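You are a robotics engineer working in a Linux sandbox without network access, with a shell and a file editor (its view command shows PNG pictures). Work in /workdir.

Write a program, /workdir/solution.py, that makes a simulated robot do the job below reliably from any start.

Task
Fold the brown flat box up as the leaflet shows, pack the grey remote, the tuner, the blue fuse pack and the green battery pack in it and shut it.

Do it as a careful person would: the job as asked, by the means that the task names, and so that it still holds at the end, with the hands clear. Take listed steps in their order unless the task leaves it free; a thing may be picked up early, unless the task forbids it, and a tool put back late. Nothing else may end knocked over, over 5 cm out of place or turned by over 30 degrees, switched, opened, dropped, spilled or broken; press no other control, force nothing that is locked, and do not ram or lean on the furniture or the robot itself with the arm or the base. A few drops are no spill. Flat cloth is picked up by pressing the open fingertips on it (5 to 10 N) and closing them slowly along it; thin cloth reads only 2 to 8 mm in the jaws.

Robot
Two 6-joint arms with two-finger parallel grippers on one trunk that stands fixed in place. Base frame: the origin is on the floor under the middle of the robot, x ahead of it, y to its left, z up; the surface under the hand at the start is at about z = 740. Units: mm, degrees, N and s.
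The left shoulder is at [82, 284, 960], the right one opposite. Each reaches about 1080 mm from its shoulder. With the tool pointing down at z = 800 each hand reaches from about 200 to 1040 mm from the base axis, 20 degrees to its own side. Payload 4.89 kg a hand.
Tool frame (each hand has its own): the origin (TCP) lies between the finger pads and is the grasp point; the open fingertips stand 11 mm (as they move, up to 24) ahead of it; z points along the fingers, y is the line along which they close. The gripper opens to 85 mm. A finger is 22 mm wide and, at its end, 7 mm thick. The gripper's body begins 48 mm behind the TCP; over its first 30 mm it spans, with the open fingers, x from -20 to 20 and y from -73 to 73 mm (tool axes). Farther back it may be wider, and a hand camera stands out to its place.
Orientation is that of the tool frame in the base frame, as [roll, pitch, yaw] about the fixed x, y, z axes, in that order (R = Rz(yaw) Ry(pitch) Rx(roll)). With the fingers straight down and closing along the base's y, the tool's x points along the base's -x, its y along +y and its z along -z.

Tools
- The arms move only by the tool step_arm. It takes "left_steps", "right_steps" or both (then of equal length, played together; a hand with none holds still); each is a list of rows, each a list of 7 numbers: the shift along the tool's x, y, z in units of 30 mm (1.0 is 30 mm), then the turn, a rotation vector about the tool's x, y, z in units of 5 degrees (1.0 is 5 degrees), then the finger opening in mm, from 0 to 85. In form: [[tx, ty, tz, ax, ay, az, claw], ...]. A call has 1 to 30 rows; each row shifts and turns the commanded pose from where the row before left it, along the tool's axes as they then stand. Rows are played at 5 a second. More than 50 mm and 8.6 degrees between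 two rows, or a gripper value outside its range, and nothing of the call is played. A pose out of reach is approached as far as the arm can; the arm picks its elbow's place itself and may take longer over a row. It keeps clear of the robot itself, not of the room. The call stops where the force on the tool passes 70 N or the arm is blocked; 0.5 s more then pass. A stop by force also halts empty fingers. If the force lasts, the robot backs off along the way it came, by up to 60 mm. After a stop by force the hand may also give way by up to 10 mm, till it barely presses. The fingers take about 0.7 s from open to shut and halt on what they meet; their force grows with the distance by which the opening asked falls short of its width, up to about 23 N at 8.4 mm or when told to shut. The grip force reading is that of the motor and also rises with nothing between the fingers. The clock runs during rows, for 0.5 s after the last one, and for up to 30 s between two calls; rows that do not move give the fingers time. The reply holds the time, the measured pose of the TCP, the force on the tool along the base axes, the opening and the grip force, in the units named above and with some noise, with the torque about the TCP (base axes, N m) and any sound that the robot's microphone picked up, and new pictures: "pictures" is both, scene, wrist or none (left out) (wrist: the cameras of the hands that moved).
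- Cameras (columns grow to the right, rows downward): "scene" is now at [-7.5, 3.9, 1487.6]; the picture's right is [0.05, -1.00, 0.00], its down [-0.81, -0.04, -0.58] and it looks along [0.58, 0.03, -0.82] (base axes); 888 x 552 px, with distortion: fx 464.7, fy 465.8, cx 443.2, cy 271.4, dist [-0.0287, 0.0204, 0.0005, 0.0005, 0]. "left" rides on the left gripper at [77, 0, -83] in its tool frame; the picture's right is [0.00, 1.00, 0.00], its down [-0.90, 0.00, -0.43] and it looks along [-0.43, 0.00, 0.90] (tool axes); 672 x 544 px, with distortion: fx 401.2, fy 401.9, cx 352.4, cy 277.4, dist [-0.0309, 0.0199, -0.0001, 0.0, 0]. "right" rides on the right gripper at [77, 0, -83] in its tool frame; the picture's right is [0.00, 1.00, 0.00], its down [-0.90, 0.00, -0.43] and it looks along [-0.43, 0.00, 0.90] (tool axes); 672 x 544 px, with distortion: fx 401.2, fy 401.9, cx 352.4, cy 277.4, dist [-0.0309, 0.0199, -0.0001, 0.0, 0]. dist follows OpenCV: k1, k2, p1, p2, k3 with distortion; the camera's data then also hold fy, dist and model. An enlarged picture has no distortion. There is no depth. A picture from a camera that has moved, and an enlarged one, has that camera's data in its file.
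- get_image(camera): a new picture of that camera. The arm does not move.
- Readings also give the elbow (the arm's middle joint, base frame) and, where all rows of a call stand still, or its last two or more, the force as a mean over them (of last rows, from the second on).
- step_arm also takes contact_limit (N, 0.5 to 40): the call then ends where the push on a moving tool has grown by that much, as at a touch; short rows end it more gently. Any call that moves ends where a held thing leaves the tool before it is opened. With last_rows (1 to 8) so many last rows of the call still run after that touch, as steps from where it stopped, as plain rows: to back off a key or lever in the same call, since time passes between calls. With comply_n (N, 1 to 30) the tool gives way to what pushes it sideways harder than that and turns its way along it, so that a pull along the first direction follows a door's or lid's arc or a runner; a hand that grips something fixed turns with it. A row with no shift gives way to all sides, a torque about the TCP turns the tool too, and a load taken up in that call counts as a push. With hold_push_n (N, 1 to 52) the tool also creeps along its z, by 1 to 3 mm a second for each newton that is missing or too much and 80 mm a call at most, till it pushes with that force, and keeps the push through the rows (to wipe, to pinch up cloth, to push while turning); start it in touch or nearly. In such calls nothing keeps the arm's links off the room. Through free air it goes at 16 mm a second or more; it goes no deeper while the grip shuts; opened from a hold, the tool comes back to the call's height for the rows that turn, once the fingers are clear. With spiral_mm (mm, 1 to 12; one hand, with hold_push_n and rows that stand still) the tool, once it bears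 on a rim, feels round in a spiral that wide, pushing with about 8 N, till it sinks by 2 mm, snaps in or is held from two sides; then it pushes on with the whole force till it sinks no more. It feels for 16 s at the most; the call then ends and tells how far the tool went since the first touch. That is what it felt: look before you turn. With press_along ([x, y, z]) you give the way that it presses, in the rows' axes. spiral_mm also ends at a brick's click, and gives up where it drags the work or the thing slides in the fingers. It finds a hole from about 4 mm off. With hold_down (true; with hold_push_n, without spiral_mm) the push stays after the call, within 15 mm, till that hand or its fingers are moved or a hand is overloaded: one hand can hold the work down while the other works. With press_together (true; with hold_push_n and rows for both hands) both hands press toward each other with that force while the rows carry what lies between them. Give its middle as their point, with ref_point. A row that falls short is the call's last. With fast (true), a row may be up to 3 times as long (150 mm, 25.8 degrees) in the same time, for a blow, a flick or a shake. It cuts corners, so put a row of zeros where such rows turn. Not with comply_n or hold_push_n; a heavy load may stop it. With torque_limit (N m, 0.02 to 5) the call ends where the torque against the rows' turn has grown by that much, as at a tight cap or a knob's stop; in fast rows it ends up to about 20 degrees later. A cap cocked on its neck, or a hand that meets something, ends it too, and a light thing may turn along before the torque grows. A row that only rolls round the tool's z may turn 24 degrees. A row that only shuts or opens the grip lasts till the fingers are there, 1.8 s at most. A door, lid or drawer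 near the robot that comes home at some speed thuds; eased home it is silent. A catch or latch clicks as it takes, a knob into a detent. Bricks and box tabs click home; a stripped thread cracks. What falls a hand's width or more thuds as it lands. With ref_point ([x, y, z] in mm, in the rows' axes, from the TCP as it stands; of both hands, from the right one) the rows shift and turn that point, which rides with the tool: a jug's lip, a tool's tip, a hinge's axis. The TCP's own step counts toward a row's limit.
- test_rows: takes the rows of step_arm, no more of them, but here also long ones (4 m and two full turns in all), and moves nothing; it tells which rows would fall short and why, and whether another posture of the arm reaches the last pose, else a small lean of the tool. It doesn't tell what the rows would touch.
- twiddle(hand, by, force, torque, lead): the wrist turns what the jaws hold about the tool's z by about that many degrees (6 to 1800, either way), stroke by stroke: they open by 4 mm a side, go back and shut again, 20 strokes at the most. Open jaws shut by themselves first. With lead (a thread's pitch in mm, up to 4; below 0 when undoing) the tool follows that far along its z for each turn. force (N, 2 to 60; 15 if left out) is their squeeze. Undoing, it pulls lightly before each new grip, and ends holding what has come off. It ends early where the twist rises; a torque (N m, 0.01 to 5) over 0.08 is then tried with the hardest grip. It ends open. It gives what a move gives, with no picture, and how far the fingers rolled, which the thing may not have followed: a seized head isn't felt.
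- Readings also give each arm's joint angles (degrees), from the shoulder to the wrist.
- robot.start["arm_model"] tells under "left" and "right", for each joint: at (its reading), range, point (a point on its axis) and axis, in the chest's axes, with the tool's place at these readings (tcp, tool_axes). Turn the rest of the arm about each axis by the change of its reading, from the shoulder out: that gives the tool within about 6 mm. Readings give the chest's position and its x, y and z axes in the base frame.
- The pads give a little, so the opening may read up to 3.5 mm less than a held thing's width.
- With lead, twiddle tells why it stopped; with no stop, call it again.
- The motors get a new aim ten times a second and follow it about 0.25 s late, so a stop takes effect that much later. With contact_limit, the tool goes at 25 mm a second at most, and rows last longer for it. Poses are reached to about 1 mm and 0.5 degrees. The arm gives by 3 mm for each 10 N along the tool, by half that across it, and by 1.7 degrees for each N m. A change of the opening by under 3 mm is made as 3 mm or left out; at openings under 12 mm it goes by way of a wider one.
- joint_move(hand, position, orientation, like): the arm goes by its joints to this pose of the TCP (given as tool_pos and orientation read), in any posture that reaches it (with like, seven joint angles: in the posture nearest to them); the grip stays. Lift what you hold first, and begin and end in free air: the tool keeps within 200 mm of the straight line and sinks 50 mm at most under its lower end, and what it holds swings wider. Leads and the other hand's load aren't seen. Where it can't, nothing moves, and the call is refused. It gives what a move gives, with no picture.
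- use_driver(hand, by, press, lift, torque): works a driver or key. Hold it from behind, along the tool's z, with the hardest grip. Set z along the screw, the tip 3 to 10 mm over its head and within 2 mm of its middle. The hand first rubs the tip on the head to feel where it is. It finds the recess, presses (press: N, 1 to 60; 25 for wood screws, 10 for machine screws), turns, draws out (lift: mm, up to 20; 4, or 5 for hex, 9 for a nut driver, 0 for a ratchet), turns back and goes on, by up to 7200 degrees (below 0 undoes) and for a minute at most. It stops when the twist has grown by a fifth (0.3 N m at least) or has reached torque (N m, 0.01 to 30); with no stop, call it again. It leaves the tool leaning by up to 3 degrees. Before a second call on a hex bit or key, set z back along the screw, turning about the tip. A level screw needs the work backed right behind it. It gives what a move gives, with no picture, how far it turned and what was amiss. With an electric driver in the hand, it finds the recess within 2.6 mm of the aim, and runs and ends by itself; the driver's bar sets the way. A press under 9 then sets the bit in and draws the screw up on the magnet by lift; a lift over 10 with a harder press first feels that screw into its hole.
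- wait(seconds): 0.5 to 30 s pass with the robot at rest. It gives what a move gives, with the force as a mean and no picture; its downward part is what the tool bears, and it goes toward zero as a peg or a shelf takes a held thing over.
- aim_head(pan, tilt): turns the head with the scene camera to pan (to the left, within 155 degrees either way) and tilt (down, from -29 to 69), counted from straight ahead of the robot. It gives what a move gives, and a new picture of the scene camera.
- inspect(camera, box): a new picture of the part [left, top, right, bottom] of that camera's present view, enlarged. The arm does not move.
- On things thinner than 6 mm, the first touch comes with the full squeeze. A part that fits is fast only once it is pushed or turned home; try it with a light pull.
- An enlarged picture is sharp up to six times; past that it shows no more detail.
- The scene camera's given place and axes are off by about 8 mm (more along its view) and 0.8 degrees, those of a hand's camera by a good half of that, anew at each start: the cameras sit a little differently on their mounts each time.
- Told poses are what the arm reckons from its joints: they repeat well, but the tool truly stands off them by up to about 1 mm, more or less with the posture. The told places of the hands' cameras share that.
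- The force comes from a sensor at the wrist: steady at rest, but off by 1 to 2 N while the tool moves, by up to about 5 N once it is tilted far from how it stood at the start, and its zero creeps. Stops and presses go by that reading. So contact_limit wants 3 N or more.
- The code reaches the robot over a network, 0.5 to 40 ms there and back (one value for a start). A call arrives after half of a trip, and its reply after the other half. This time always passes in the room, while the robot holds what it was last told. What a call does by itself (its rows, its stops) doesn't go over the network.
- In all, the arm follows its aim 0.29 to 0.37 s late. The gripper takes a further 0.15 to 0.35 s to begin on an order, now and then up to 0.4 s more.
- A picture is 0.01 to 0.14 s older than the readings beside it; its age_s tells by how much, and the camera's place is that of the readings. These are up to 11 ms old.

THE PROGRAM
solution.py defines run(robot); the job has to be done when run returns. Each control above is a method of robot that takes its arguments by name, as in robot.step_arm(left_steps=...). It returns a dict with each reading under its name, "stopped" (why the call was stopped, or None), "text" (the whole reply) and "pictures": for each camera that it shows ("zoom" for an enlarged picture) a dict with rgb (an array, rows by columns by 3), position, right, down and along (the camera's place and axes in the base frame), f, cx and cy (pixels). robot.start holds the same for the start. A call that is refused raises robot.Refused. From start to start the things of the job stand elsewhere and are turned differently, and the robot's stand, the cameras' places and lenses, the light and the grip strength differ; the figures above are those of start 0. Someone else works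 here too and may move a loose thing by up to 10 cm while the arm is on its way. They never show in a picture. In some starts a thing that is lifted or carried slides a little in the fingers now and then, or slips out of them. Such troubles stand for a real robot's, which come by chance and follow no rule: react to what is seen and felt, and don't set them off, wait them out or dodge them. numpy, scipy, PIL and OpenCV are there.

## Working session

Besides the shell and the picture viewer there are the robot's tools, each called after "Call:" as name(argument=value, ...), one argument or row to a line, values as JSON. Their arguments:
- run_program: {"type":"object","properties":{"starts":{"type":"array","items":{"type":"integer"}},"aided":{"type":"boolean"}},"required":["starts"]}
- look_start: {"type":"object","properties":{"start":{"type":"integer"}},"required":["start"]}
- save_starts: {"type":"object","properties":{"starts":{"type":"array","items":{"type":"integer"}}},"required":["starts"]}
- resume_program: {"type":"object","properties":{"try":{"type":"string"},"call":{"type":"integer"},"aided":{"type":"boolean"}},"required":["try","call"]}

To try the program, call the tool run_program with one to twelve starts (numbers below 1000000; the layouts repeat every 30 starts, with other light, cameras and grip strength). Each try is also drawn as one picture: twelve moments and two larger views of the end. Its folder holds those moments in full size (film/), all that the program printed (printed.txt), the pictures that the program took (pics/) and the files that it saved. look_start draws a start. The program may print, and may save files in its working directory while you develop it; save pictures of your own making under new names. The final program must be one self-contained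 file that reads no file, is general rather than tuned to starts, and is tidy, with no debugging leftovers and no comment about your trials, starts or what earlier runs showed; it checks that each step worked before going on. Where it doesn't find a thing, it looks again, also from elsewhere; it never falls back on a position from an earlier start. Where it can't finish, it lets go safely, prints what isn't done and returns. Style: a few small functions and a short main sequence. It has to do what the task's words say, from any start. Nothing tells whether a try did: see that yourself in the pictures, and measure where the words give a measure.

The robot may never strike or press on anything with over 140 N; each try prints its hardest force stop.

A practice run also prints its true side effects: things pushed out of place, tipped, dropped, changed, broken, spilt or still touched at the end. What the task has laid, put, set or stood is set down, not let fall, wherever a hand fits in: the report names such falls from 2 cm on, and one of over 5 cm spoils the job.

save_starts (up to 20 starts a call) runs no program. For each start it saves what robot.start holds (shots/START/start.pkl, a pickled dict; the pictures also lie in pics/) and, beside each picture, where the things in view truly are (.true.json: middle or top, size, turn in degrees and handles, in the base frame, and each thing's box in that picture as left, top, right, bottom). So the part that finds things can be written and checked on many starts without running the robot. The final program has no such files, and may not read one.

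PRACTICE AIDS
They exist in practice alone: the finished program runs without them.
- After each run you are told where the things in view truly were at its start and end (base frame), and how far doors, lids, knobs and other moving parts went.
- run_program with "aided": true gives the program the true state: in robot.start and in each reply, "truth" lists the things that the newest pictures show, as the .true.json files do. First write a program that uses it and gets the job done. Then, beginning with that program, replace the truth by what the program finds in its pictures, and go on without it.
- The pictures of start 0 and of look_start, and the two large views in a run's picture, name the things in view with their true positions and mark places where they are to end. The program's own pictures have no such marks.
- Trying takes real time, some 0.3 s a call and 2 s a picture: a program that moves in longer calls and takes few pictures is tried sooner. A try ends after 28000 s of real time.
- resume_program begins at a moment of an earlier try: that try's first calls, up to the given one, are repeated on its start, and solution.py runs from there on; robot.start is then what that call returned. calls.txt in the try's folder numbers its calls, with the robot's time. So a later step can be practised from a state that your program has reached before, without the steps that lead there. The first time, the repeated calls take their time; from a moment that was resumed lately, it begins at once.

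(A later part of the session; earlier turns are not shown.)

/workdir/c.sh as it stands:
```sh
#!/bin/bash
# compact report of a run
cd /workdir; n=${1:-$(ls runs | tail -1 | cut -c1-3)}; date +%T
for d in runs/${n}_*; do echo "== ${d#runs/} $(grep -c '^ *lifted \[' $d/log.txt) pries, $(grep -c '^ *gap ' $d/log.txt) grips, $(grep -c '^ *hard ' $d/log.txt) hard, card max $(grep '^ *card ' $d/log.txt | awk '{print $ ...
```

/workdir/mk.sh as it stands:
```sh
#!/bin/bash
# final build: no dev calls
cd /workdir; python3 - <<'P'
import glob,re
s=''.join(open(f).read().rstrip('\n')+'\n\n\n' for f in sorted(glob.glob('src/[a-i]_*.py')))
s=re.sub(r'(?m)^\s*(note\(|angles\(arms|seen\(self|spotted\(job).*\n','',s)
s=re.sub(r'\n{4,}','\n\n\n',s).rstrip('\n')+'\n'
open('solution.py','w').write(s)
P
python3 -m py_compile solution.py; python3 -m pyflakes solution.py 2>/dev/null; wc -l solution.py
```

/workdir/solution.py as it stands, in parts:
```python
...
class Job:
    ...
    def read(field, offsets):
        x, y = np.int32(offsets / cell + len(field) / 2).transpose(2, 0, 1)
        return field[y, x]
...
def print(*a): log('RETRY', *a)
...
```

Call:
run_program(
  starts=[18,20,22,25,38,48],
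  aided=true,
)

```text
start 18: the program ran to its end; ended at 706 s after 425 calls; force stops 0; side effects: none; picture: runs/052_start18/film.png
truly, at the start (base frame, mm): brown flat box middle [628.0, -138.0, 741.0], turned 4.0 degrees; grey remote middle [581.0, -422.0, 749.0], turned 21.0 degrees; brown flat box inside top [628.0, -137.0, 743.0], turned 4.0 degrees; tuner middle [693.0, -408.0, 748.0], turned 119.0 degrees; blue fuse pack middle [552.0, 391.0, 751.0], turned 128.0 degrees; green battery pack middle [516.0, 268.0, 749.0], turned -2.0 degrees; brown flat box lid flap middle [605.0, 178.0, 741.0], turned to 0.0 degrees (shut 90.0, open 0.0); brown flat box lid middle [613.0, 78.0, 741.0], turned to 0.0 degrees (shut 90.0, open 0.0); brown flat box right lid wing middle [728.0, 89.0, 741.0], turned to 0.0 degrees (shut 90.0, open 0.0); brown flat box left lid wing middle [497.0, 72.0, 741.0], turned to 0.0 degrees (shut 90.0, open 0.0); brown flat box back wall middle [620.0, -28.0, 741.0], turned to -0.0 degrees (shut 90.0, open 0.0); brown flat box right back ear middle [745.0, -19.0, 741.0], turned to 0.0 degrees (shut 90.0, open 0.0); brown flat box left back ear middle [495.0, -37.0, 741.0], turned to 0.0 degrees (shut 90.0, open 0.0); brown flat box left front ear middle [511.0, -259.0, 741.0], turned to -0.0 degrees (shut 90.0, open 0.0); brown flat box inner wall middle [640.0, -303.0, 741.0], turned to -0.0 degrees (shut 90.0, open 0.0); brown flat box wall top middle [638.0, -276.0, 741.0], turned to -0.0 degrees (shut 90.0, open 0.0)
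truly, at the end (base frame, mm): brown flat box middle [632.0, -146.0, 741.0], turned 3.0 degrees; grey remote middle [681.0, -134.0, 752.0], turned 2.0 degrees; brown flat box inside top [632.0, -144.0, 743.0], turned 3.0 degrees; tuner middle [595.0, -178.0, 751.0], turned 93.0 degrees; blue fuse pack middle [573.0, -110.0, 754.0], turned 92.0 degrees; green battery pack middle [625.0, -104.0, 752.0], turned -87.0 degrees; brown flat box wall top middle [636.0, -229.0, 789.0], turned to 91.5 degrees (shut 90.0, open 0.0); brown flat box left front ear middle [564.0, -233.0, 766.0], turned to 89.6 degrees (shut 90.0, open 0.0); brown flat box front wall middle [637.0, -232.0, 766.0], turned to 89.4 degrees (shut 90.0, open 0.0); brown flat box lid flap middle [636.0, -221.0, 769.0], turned to 86.6 degrees (shut 90.0, open 0.0); brown flat box inner wall middle [636.0, -225.0, 766.0], turned to 87.6 degrees (shut 90.0, open 0.0); brown flat box lid middle [631.0, -139.0, 789.0], turned to 93.0 degrees (shut 90.0, open 0.0); brown flat box left lid wing middle [535.0, -147.0, 770.0], turned to 89.8 degrees (shut 90.0, open 0.0); brown flat box left side middle [530.0, -151.0, 766.0], turned to 89.5 degrees (shut 90.0, open 0.0); brown flat box right lid wing middle [727.0, -136.0, 770.0], turned to 93.8 degrees (shut 90.0, open 0.0); brown flat box right side middle [733.0, -140.0, 766.0], turned to 89.5 degrees (shut 90.0, open 0.0)
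truly, parts that move: brown flat box lid flap turns from 90 (shut) to 0 (open) degrees: 0 at the start, 0 to 104.4 on the way, 86.6 at the end; brown flat box lid turns from 90 (shut) to 0 (open) degrees: 0 at the start, -1.9 to 93 on the way, 93 at the end; brown flat box right lid wing turns from 90 (shut) to 0 (open) degrees: 0 at the start, 0 to 167.9 on the way, 93.8 at the end; brown flat box left lid wing turns from 90 (shut) to 0 (open) degrees: 0 at the start, 0 to 168.4 on the way, 89.8 at the end; brown flat box back wall turns from 90 (shut) to 0 (open) degrees: -0 at the start, -1.1 to 90.7 on the way, 87.4 at the end; brown flat box right back ear turns from 90 (shut) to 0 (open) degrees: 0 at the start, -31.9 to 168.9 on the way, 89.4 at the end; brown flat box left back ear turns from 90 (shut) to 0 (open) degrees: 0 at the start, -53.6 to 172 on the way, 89.4 at the end; brown flat box left front ear turns from 90 (shut) to 0 (open) degrees: -0 at the start, -53.6 to 147.2 on the way, 89.6 at the end

start 20: the program ran to its end; ended at 704 s after 420 calls; force stops 0; side effects: none; picture: runs/052_start20/film.png
truly, at the start (base frame, mm): brown flat box middle [581.0, -150.0, 741.0], turned 22.0 degrees; grey remote middle [740.0, -462.0, 749.0], turned -17.0 degrees; brown flat box inside top [580.0, -149.0, 743.0], turned 22.0 degrees; tuner middle [583.0, -430.0, 748.0], turned -38.0 degrees; blue fuse pack middle [596.0, 293.0, 751.0], turned -179.0 degrees; green battery pack middle [791.0, 267.0, 749.0], turned 163.0 degrees; brown flat box inner wall middle [642.0, -304.0, 741.0], turned to -0.0 degrees (shut 90.0, open 0.0); brown flat box left front ear middle [505.0, -301.0, 741.0], turned to -0.0 degrees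 (shut 90.0, open 0.0); brown flat box right lid wing middle [607.0, 96.0, 741.0], turned to 0.0 degrees (shut 90.0, open 0.0); brown flat box wall top middle [632.0, -279.0, 741.0], turned to -0.0 degrees (shut 90.0, open 0.0); brown flat box front wall middle [622.0, -253.0, 741.0], turned to -0.0 degrees (shut 90.0, open 0.0); brown flat box lid flap middle [464.0, 145.0, 741.0], turned to 0.0 degrees (shut 90.0, open 0.0); brown flat box right back ear middle [657.0, -2.0, 741.0], turned to 0.0 degrees (shut 90.0, open 0.0); brown flat box lid middle [501.0, 51.0, 741.0], turned to -0.0 degrees (shut 90.0, open 0.0); brown flat box left side middle [464.0, -197.0, 741.0], turned to 0.0 degrees (shut 90.0, open 0.0); brown flat box right front ear middle [739.0, -208.0, 741.0], turned to -0.0 degrees (shut 90.0, open 0.0)
truly, at the end (base frame, mm): brown flat box middle [582.0, -157.0, 741.0], turned 20.0 degrees; grey remote middle [626.0, -129.0, 752.0], turned 19.0 degrees; brown flat box inside top [582.0, -155.0, 743.0], turned 20.0 degrees; tuner middle [567.0, -195.0, 751.0], turned -71.0 degrees; blue fuse pack middle [516.0, -138.0, 754.0], turned 107.0 degrees; green battery pack middle [565.0, -121.0, 752.0], turned 109.0 degrees; brown flat box wall top middle [611.0, -235.0, 790.0], turned to 90.4 degrees (shut 90.0, open 0.0); brown flat box left front ear middle [542.0, -260.0, 766.0], turned to 89.6 degrees (shut 90.0, open 0.0); brown flat box front wall middle [612.0, -238.0, 766.0], turned to 89.4 degrees (shut 90.0, open 0.0); brown flat box lid flap middle [608.0, -228.0, 769.0], turned to 86.7 degrees (shut 90.0, open 0.0); brown flat box inner wall middle [609.0, -232.0, 766.0], turned to 88.7 degrees (shut 90.0, open 0.0); brown flat box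 lid middle [580.0, -150.0, 789.0], turned to 92.9 degrees (shut 90.0, open 0.0); brown flat box right front ear middle [679.0, -211.0, 766.0], turned to 89.6 degrees (shut 90.0, open 0.0); brown flat box left lid wing middle [490.0, -186.0, 770.0], turned to 89.6 degrees (shut 90.0, open 0.0); brown flat box left side middle [487.0, -191.0, 766.0], turned to 89.3 degrees (shut 90.0, open 0.0); brown flat box right lid wing middle [672.0, -120.0, 771.0], turned to 92.5 degrees (shut 90.0, open 0.0)
truly, parts that move: brown flat box inner wall turns from 90 (shut) to 0 (open) degrees: -0 at the start, -0 to 121.6 on the way, 88.7 at the end; brown flat box left front ear turns from 90 (shut) to 0 (open) degrees: -0 at the start, -52.8 to 146.5 on the way, 89.6 at the end; brown flat box right lid wing turns from 90 (shut) to 0 (open) degrees: 0 at the start, 0 to 165.7 on the way, 92.5 at the end; brown flat box wall top turns from 90 (shut) to 0 (open) degrees: -0 at the start, -0.2 to 91.4 on the way, 90.4 at the end; brown flat box front wall turns from 90 (shut) to 0 (open) degrees: -0 at the start, -0.1 to 92.2 on the way, 89.4 at the end; brown flat box lid flap turns from 90 (shut) to 0 (open) degrees: 0 at the start, 0 to 104.2 on the way, 86.7 at the end; brown flat box right back ear turns from 90 (shut) to 0 (open) degrees: 0 at the start, -37.8 to 169.1 on the way, 89.4 at the end; brown flat box lid turns from 90 (shut) to 0 (open) degrees: -0 at the start, -1.9 to 92.9 on the way, 92.9 at the end

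start 22: the program ran to its end; ended at 729 s after 424 calls; force stops 0; side effects: none; picture: runs/052_start22/film.png
truly, at the start (base frame, mm): brown flat box middle [546.0, -33.0, 741.0], turned -10.0 degrees; grey remote middle [564.0, -361.0, 749.0], turned -164.0 degrees; brown flat box inside top [546.0, -32.0, 743.0], turned -10.0 degrees; tuner middle [697.0, -320.0, 748.0], turned 146.0 degrees; blue fuse pack middle [590.0, 367.0, 751.0], turned 143.0 degrees; green battery pack middle [741.0, 317.0, 749.0], turned -141.0 degrees; brown flat box right front ear middle [649.0, -166.0, 741.0], turned to -0.0 degrees (shut 90.0, open 0.0); brown flat box lid flap middle [602.0, 279.0, 741.0], turned to 0.0 degrees (shut 90.0, open 0.0); brown flat box lid middle [584.0, 179.0, 741.0], turned to 0.0 degrees (shut 90.0, open 0.0); brown flat box inner wall middle [516.0, -196.0, 741.0], turned to -0.0 degrees (shut 90.0, open 0.0); brown flat box wall top middle [521.0, -169.0, 741.0], turned to -0.0 degrees (shut 90.0, open 0.0); brown flat box right lid wing middle [699.0, 162.0, 741.0], turned to 0.0 degrees (shut 90.0, open 0.0); brown flat box front wall middle [526.0, -142.0, 741.0], turned to -0.0 degrees (shut 90.0, open 0.0); brown flat box left lid wing middle [471.0, 203.0, 741.0], turned to 0.0 degrees (shut 90.0, open 0.0); brown flat box right side middle [669.0, -56.0, 741.0], turned to 0.0 degrees (shut 90.0, open 0.0); leaflet middle [876.0, -64.0, 873.0], turned -85.0 degrees
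truly, at the end (base frame, mm): brown flat box middle [542.0, -42.0, 741.0], turned -12.0 degrees; grey remote middle [592.0, -39.0, 752.0], turned 167.0 degrees; brown flat box inside top [542.0, -40.0, 743.0], turned -12.0 degrees; tuner middle [499.0, -63.0, 751.0], turned 77.0 degrees; blue fuse pack middle [495.0, 10.0, 754.0], turned 76.0 degrees; green battery pack middle [546.0, -1.0, 752.0], turned 77.0 degrees; brown flat box wall top middle [524.0, -124.0, 789.0], turned to 91.2 degrees (shut 90.0, open 0.0); brown flat box right front ear middle [595.0, -139.0, 766.0], turned to 89.6 degrees (shut 90.0, open 0.0); brown flat box front wall middle [524.0, -127.0, 766.0], turned to 89.4 degrees (shut 90.0, open 0.0); brown flat box inner wall middle [525.0, -120.0, 766.0], turned to 88.0 degrees (shut 90.0, open 0.0); brown flat box lid flap middle [526.0, -115.0, 769.0], turned to 86.6 degrees (shut 90.0, open 0.0); brown flat box left front ear middle [454.0, -108.0, 766.0], turned to 89.6 degrees (shut 90.0, open 0.0); brown flat box right lid wing middle [637.0, -58.0, 770.0], turned to 93.5 degrees (shut 90.0, open 0.0); brown flat box right side middle [641.0, -63.0, 766.0], turned to 89.5 degrees (shut 90.0, open 0.0); brown flat box lid middle [544.0, -35.0, 789.0], turned to 93.0 degrees (shut 90.0, open 0.0); brown flat box back wall middle [560.0, 44.0, 766.0], turned to 87.4 degrees (shut 90.0, open 0.0)
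truly, parts that move: brown flat box right front ear turns from 90 (shut) to 0 (open) degrees: -0 at the start, -44.9 to 142.8 on the way, 89.6 at the end; brown flat box lid flap turns from 90 (shut) to 0 (open) degrees: 0 at the start, 0 to 102.4 on the way, 86.6 at the end; brown flat box lid turns from 90 (shut) to 0 (open) degrees: 0 at the start, -1.9 to 93 on the way, 93 at the end; brown flat box inner wall turns from 90 (shut) to 0 (open) degrees: -0 at the start, -0 to 125 on the way, 88 at the end; brown flat box wall top turns from 90 (shut) to 0 (open) degrees: -0 at the start, -0 to 92.7 on the way, 91.2 at the end; brown flat box right lid wing turns from 90 (shut) to 0 (open) degrees: 0 at the start, 0 to 167.1 on the way, 93.5 at the end; brown flat box front wall turns from 90 (shut) to 0 (open) degrees: -0 at the start, -0 to 92 on the way, 89.4 at the end; brown flat box left lid wing turns from 90 (shut) to 0 (open) degrees: 0 at the start, 0 to 168.5 on the way, 89.6 at the end

start 25: the program ran to its end; ended at 723 s after 426 calls; force stops 0; side effects: none; picture: runs/052_start25/film.png
truly, at the start (base frame, mm): brown flat box middle [613.0, -78.0, 741.0], turned 10.0 degrees; grey remote middle [610.0, -373.0, 749.0], turned -61.0 degrees; brown flat box inside top [613.0, -77.0, 743.0], turned 10.0 degrees; tuner middle [807.0, -384.0, 748.0], turned -10.0 degrees; blue fuse pack middle [766.0, 232.0, 751.0], turned 8.0 degrees; green battery pack middle [753.0, 320.0, 749.0], turned 36.0 degrees; brown flat box lid flap middle [557.0, 234.0, 741.0], turned to 0.0 degrees (shut 90.0, open 0.0); brown flat box lid middle [575.0, 135.0, 741.0], turned to 0.0 degrees (shut 90.0, open 0.0); brown flat box left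 lid wing middle [461.0, 117.0, 741.0], turned to 0.0 degrees (shut 90.0, open 0.0); brown flat box right lid wing middle [688.0, 158.0, 741.0], turned to 0.0 degrees (shut 90.0, open 0.0); brown flat box back wall middle [594.0, 31.0, 741.0], turned to -0.0 degrees (shut 90.0, open 0.0); brown flat box inner wall middle [642.0, -241.0, 741.0], turned to -0.0 degrees (shut 90.0, open 0.0); brown flat box left back ear middle [470.0, 8.0, 741.0], turned to 0.0 degrees (shut 90.0, open 0.0); brown flat box right back ear middle [717.0, 52.0, 741.0], turned to 0.0 degrees (shut 90.0, open 0.0); brown flat box wall top middle [637.0, -214.0, 741.0], turned to -0.0 degrees (shut 90.0, open 0.0); brown flat box front wall middle [633.0, -187.0, 741.0], turned to -0.0 degrees (shut 90.0, open 0.0)
truly, at the end (base frame, mm): brown flat box middle [617.0, -89.0, 741.0], turned 8.0 degrees; grey remote middle [667.0, -77.0, 752.0], turned 8.0 degrees; brown flat box inside top [617.0, -87.0, 743.0], turned 8.0 degrees; tuner middle [595.0, -124.0, 751.0], turned -82.0 degrees; blue fuse pack middle [557.0, -58.0, 754.0], turned -83.0 degrees; green battery pack middle [608.0, -48.0, 752.0], turned -82.0 degrees; brown flat box wall top middle [630.0, -172.0, 789.0], turned to 91.7 degrees (shut 90.0, open 0.0); brown flat box left front ear middle [558.0, -182.0, 766.0], turned to 89.6 degrees (shut 90.0, open 0.0); brown flat box front wall middle [630.0, -175.0, 766.0], turned to 89.4 degrees (shut 90.0, open 0.0); brown flat box lid flap middle [628.0, -164.0, 769.0], turned to 86.6 degrees (shut 90.0, open 0.0); brown flat box inner wall middle [629.0, -168.0, 766.0], turned to 87.4 degrees (shut 90.0, open 0.0); brown flat box right front ear middle [701.0, -161.0, 766.0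], turned to 89.6 degrees (shut 90.0, open 0.0); brown flat box lid middle [616.0, -82.0, 789.0], turned to 93.0 degrees (shut 90.0, open 0.0); brown flat box left lid wing middle [521.0, -99.0, 770.0], turned to 89.8 degrees (shut 90.0, open 0.0); brown flat box left side middle [517.0, -104.0, 766.0], turned to 89.5 degrees (shut 90.0, open 0.0); brown flat box right lid wing middle [712.0, -71.0, 770.0], turned to 93.4 degrees (shut 90.0, open 0.0)
truly, parts that move: brown flat box lid flap turns from 90 (shut) to 0 (open) degrees: 0 at the start, 0 to 103.5 on the way, 86.6 at the end; brown flat box lid turns from 90 (shut) to 0 (open) degrees: 0 at the start, -1.9 to 93 on the way, 93 at the end; brown flat box left lid wing turns from 90 (shut) to 0 (open) degrees: 0 at the start, 0 to 167.5 on the way, 89.8 at the end; brown flat box right lid wing turns from 90 (shut) to 0 (open) degrees: 0 at the start, 0 to 166.4 on the way, 93.4 at the end; brown flat box back wall turns from 90 (shut) to 0 (open) degrees: -0 at the start, -1.4 to 90.7 on the way, 87.4 at the end; brown flat box inner wall turns from 90 (shut) to 0 (open) degrees: -0 at the start, -0 to 125.1 on the way, 87.4 at the end; brown flat box left back ear turns from 90 (shut) to 0 (open) degrees: 0 at the start, -50.1 to 170.7 on the way, 89.4 at the end; brown flat box right back ear turns from 90 (shut) to 0 (open) degrees: 0 at the start, -41.9 to 171.2 on the way, 89.4 at the end

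start 38: the program ran to its end; ended at 700 s after 421 calls; force stops 0; side effects: none; picture: runs/052_start38/film.png
truly, at the start (base frame, mm): brown flat box middle [684.0, -26.0, 741.0], turned 7.0 degrees; grey remote middle [778.0, -354.0, 749.0], turned 101.0 degrees; brown flat box inside top [684.0, -25.0, 743.0], turned 7.0 degrees; tuner middle [570.0, -444.0, 748.0], turned 98.0 degrees; blue fuse pack middle [625.0, 383.0, 751.0], turned 152.0 degrees; green battery pack middle [779.0, 371.0, 749.0], turned -43.0 degrees; brown flat box left front ear middle [574.0, -153.0, 741.0], turned to -0.0 degrees (shut 90.0, open 0.0); brown flat box inner wall middle [705.0, -190.0, 741.0], turned to -0.0 degrees (shut 90.0, open 0.0); brown flat box wall top middle [701.0, -163.0, 741.0], turned to -0.0 degrees (shut 90.0, open 0.0); brown flat box front wall middle [698.0, -136.0, 741.0], turned to -0.0 degrees (shut 90.0, open 0.0); brown flat box left side middle [560.0, -42.0, 741.0], turned to 0.0 degrees (shut 90.0, open 0.0); brown flat box lid flap middle [646.0, 289.0, 741.0], turned to 0.0 degrees (shut 90.0, open 0.0); brown flat box lid middle [658.0, 188.0, 741.0], turned to 0.0 degrees (shut 90.0, open 0.0); brown flat box right lid wing middle [772.0, 206.0, 741.0], turned to 0.0 degrees (shut 90.0, open 0.0); brown flat box left lid wing middle [543.0, 177.0, 741.0], turned to 0.0 degrees (shut 90.0, open 0.0); brown flat box right front ear middle [823.0, -123.0, 741.0], turned to -0.0 degrees (shut 90.0, open 0.0)
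truly, at the end (base frame, mm): brown flat box middle [686.0, -36.0, 741.0], turned 6.0 degrees; grey remote middle [737.0, -25.0, 752.0], turned -176.0 degrees; brown flat box inside top [686.0, -35.0, 743.0], turned 6.0 degrees; tuner middle [650.0, -72.0, 751.0], turned 96.0 degrees; blue fuse pack middle [627.0, -6.0, 754.0], turned 95.0 degrees; green battery pack middle [679.0, 3.0, 752.0], turned -84.0 degrees; brown flat box left front ear middle [622.0, -127.0, 766.0], turned to 89.6 degrees (shut 90.0, open 0.0); brown flat box wall top middle [694.0, -119.0, 789.0], turned to 92.4 degrees (shut 90.0, open 0.0); brown flat box front wall middle [695.0, -123.0, 766.0], turned to 89.4 degrees (shut 90.0, open 0.0); brown flat box inner wall middle [694.0, -116.0, 766.0], turned to 86.8 degrees (shut 90.0, open 0.0); brown flat box lid flap middle [693.0, -111.0, 767.0], turned to 86.2 degrees (shut 90.0, open 0.0); brown flat box left side middle [585.0, -47.0, 766.0], turned to 89.6 degrees (shut 90.0, open 0.0); brown flat box left lid wing middle [589.0, -42.0, 770.0], turned to 89.1 degrees (shut 90.0, open 0.0); brown flat box right front ear middle [766.0, -112.0, 766.0], turned to 89.6 degrees (shut 90.0, open 0.0); brown flat box left back ear middle [603.0, 39.0, 766.0], turned to 89.5 degrees (shut 90.0, open 0.0); brown flat box back wall middle [677.0, 51.0, 766.0], turned to 87.4 degrees (shut 90.0, open 0.0)
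truly, parts that move: brown flat box left front ear turns from 90 (shut) to 0 (open) degrees: -0 at the start, -61 to 145.8 on the way, 89.6 at the end; brown flat box inner wall turns from 90 (shut) to 0 (open) degrees: -0 at the start, -0 to 122.7 on the way, 86.8 at the end; brown flat box wall top turns from 90 (shut) to 0 (open) degrees: -0 at the start, -0 to 93.9 on the way, 92.4 at the end; brown flat box front wall turns from 90 (shut) to 0 (open) degrees: -0 at the start, -0 to 92 on the way, 89.4 at the end; brown flat box left side turns from 90 (shut) to 0 (open) degrees: 0 at the start, 0 to 155.3 on the way, 89.6 at the end; brown flat box lid flap turns from 90 (shut) to 0 (open) degrees: 0 at the start, 0 to 106.5 on the way, 86.2 at the end; brown flat box lid turns from 90 (shut) to 0 (open) degrees: 0 at the start, -2 to 93.5 on the way, 93.5 at the end; brown flat box right lid wing turns from 90 (shut) to 0 (open) degrees: 0 at the start, 0 to 164.7 on the way, 92.9 at the end

start 48: the program ran to its end; ended at 781 s after 448 calls; force stops 0; side effects: none; picture: runs/052_start48/film.png
truly, at the start (base frame, mm): brown flat box middle [628.0, -138.0, 741.0], turned 4.0 degrees; grey remote middle [581.0, -422.0, 749.0], turned 21.0 degrees; brown flat box inside top [628.0, -136.0, 743.0], turned 4.0 degrees; tuner middle [693.0, -407.0, 748.0], turned 119.0 degrees; blue fuse pack middle [552.0, 392.0, 751.0], turned 128.0 degrees; green battery pack middle [516.0, 268.0, 749.0], turned -2.0 degrees; brown flat box lid flap middle [605.0, 179.0, 741.0], turned to 0.0 degrees (shut 90.0, open 0.0); brown flat box lid middle [613.0, 78.0, 741.0], turned to 0.0 degrees (shut 90.0, open 0.0); brown flat box inner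 wall middle [640.0, -303.0, 741.0], turned to -0.0 degrees (shut 90.0, open 0.0); brown flat box wall top middle [638.0, -276.0, 741.0], turned to -0.0 degrees (shut 90.0, open 0.0); brown flat box front wall middle [636.0, -248.0, 741.0], turned to -0.0 degrees (shut 90.0, open 0.0); brown flat box right lid wing middle [728.0, 89.0, 741.0], turned to 0.0 degrees (shut 90.0, open 0.0); brown flat box left lid wing middle [497.0, 73.0, 741.0], turned to 0.0 degrees (shut 90.0, open 0.0); brown flat box right front ear middle [762.0, -241.0, 741.0], turned to -0.0 degrees (shut 90.0, open 0.0); brown flat box back wall middle [620.0, -27.0, 741.0], turned to -0.0 degrees (shut 90.0, open 0.0); brown flat box left front ear middle [511.0, -259.0, 741.0], turned to -0.0 degrees (shut 90.0, open 0.0)
truly, at the end (base frame, mm): brown flat box middle [626.0, -150.0, 741.0], turned 4.0 degrees; grey remote middle [676.0, -140.0, 752.0], turned 2.0 degrees; brown flat box inside top [626.0, -148.0, 743.0], turned 4.0 degrees; tuner middle [588.0, -183.0, 751.0], turned 93.0 degrees; blue fuse pack middle [568.0, -113.0, 754.0], turned 92.0 degrees; green battery pack middle [620.0, -109.0, 752.0], turned -86.0 degrees; brown flat box wall top middle [631.0, -233.0, 790.0], turned to 90.3 degrees (shut 90.0, open 0.0); brown flat box left front ear middle [559.0, -237.0, 766.0], turned to 89.6 degrees (shut 90.0, open 0.0); brown flat box front wall middle [631.0, -236.0, 766.0], turned to 89.4 degrees (shut 90.0, open 0.0); brown flat box lid flap middle [631.0, -225.0, 769.0], turned to 86.6 degrees (shut 90.0, open 0.0); brown flat box inner wall middle [631.0, -229.0, 766.0], turned to 88.8 degrees (shut 90.0, open 0.0); brown flat box lid middle [625.0, -143.0, 789.0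], turned to 93.0 degrees (shut 90.0, open 0.0); brown flat box right front ear middle [703.0, -228.0, 766.0], turned to 89.6 degrees (shut 90.0, open 0.0); brown flat box left lid wing middle [529.0, -152.0, 770.0], turned to 89.4 degrees (shut 90.0, open 0.0); brown flat box left side middle [524.0, -156.0, 766.0], turned to 89.4 degrees (shut 90.0, open 0.0); brown flat box right lid wing middle [721.0, -140.0, 770.0], turned to 93.7 degrees (shut 90.0, open 0.0)
truly, parts that move: brown flat box lid flap turns from 90 (shut) to 0 (open) degrees: 0 at the start, 0 to 102 on the way, 86.6 at the end; brown flat box lid turns from 90 (shut) to 0 (open) degrees: 0 at the start, -2 to 93 on the way, 93 at the end; brown flat box inner wall turns from 90 (shut) to 0 (open) degrees: -0 at the start, -0 to 123.5 on the way, 88.8 at the end; brown flat box wall top turns from 90 (shut) to 0 (open) degrees: -0 at the start, -0 to 91.9 on the way, 90.3 at the end; brown flat box front wall turns from 90 (shut) to 0 (open) degrees: -0 at the start, -0 to 92.3 on the way, 89.4 at the end; brown flat box right lid wing turns from 90 (shut) to 0 (open) degrees: 0 at the start, 0 to 167.4 on the way, 93.7 at the end; brown flat box left lid wing turns from 90 (shut) to 0 (open) degrees: 0 at the start, 0 to 166.8 on the way, 89.4 at the end; brown flat box right front ear turns from 90 (shut) to 0 (open) degrees: -0 at the start, -27.9 to 146.7 on the way, 89.6 at the end
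```

```bash
cd /workdir && ./c.sh 052; for d in runs/052_*; do grep '^ *card ' $d/log.txt | tail -2 | tr -s ' \n' ' '; echo; done; ./mk.sh; awk 'length>125' solution.py | wc -l; awk '{print length}' solution.py | sort -rn | head -3; grep -n 'truth\|open(\|note(\|angles(arms\|seen(self\|spotted' solution.py; python3 - <<'E'
import ast,re
s=open('/workdir/solution.py').read()
t=ast.parse(s)
names=[n.name for n in ast.walk(t) if isinstance(n,(ast.FunctionDef,ast.ClassDef))]
for n in set(names):
    if len(re.findall(r'\b'+n+r'\b',s))<2: print('unused',n)
L=sorted([(n.end_lineno-n.lineno+1,n.name) for n in ast.walk(t) if isinstance(n,ast.FunctionDef)],reverse=True); print(len(L),L[:8])
for n in t.body:
    if isinstance(n,ast.Assign):
        for x in ast.walk(n.targets[0]):
            if isinstance(x,ast.Name) and len(re.findall(r'\b'+x.id+r'\b',s))<2: print('unused const',x.id)
E
```

```text
01:41:34
== 052_start18 6 pries, 6 grips, 2 hard, card max 0.09, last 0.03, share min 0.51, done 705.8
== 052_start20 6 pries, 4 grips, 2 hard, card max 0.1, last 0.0, share min 0.46, done 703.6
== 052_start22 6 pries, 4 grips, 2 hard, card max 0.07, last 0.0, share min 0.47, done 729.0
== 052_start25 6 pries, 4 grips, 2 hard, card max 0.08, last 0.0, share min 0.5, done 723.3
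== 052_start38 6 pries, 4 grips, 2 hard, card max 0.12, last 0.0, share min 0.52, done 700.3
== 052_start48 6 pries, 6 grips, 2 hard, card max 0.09, last 0.0, share min 0.51, done 781.2
 card 2982 0.03 card 2982 0.03 
 card 3156 0.0 card 3156 0.0 
 card 2118 0.0 card 2114 0.0 
 card 2873 0.0 card 2875 0.0 
 card 2836 0.0 card 2836 0.0 
 card 2982 0.0 card 2982 0.0 
1159 solution.py
12
140
138
138
547:    def card_seen(self, views, outer, inner, margin):
unused run
119 [(26, 'pry_up'), (25, 'tuck_flap'), (25, 'lock_front'), (24, 'spot_item'), (24, 'better_place'), (20, 'find_item'), (18, 'shut'), (18, 'outline')]
```

```bash
cd /workdir && ls *.png | head -40; ls runs | head -8
```

```text
003_start0
004_start0
005_start0
006_start0
007_start0
008_start0
009_start0
010_start0ls: cannot access '*.png': No such file or directory
```

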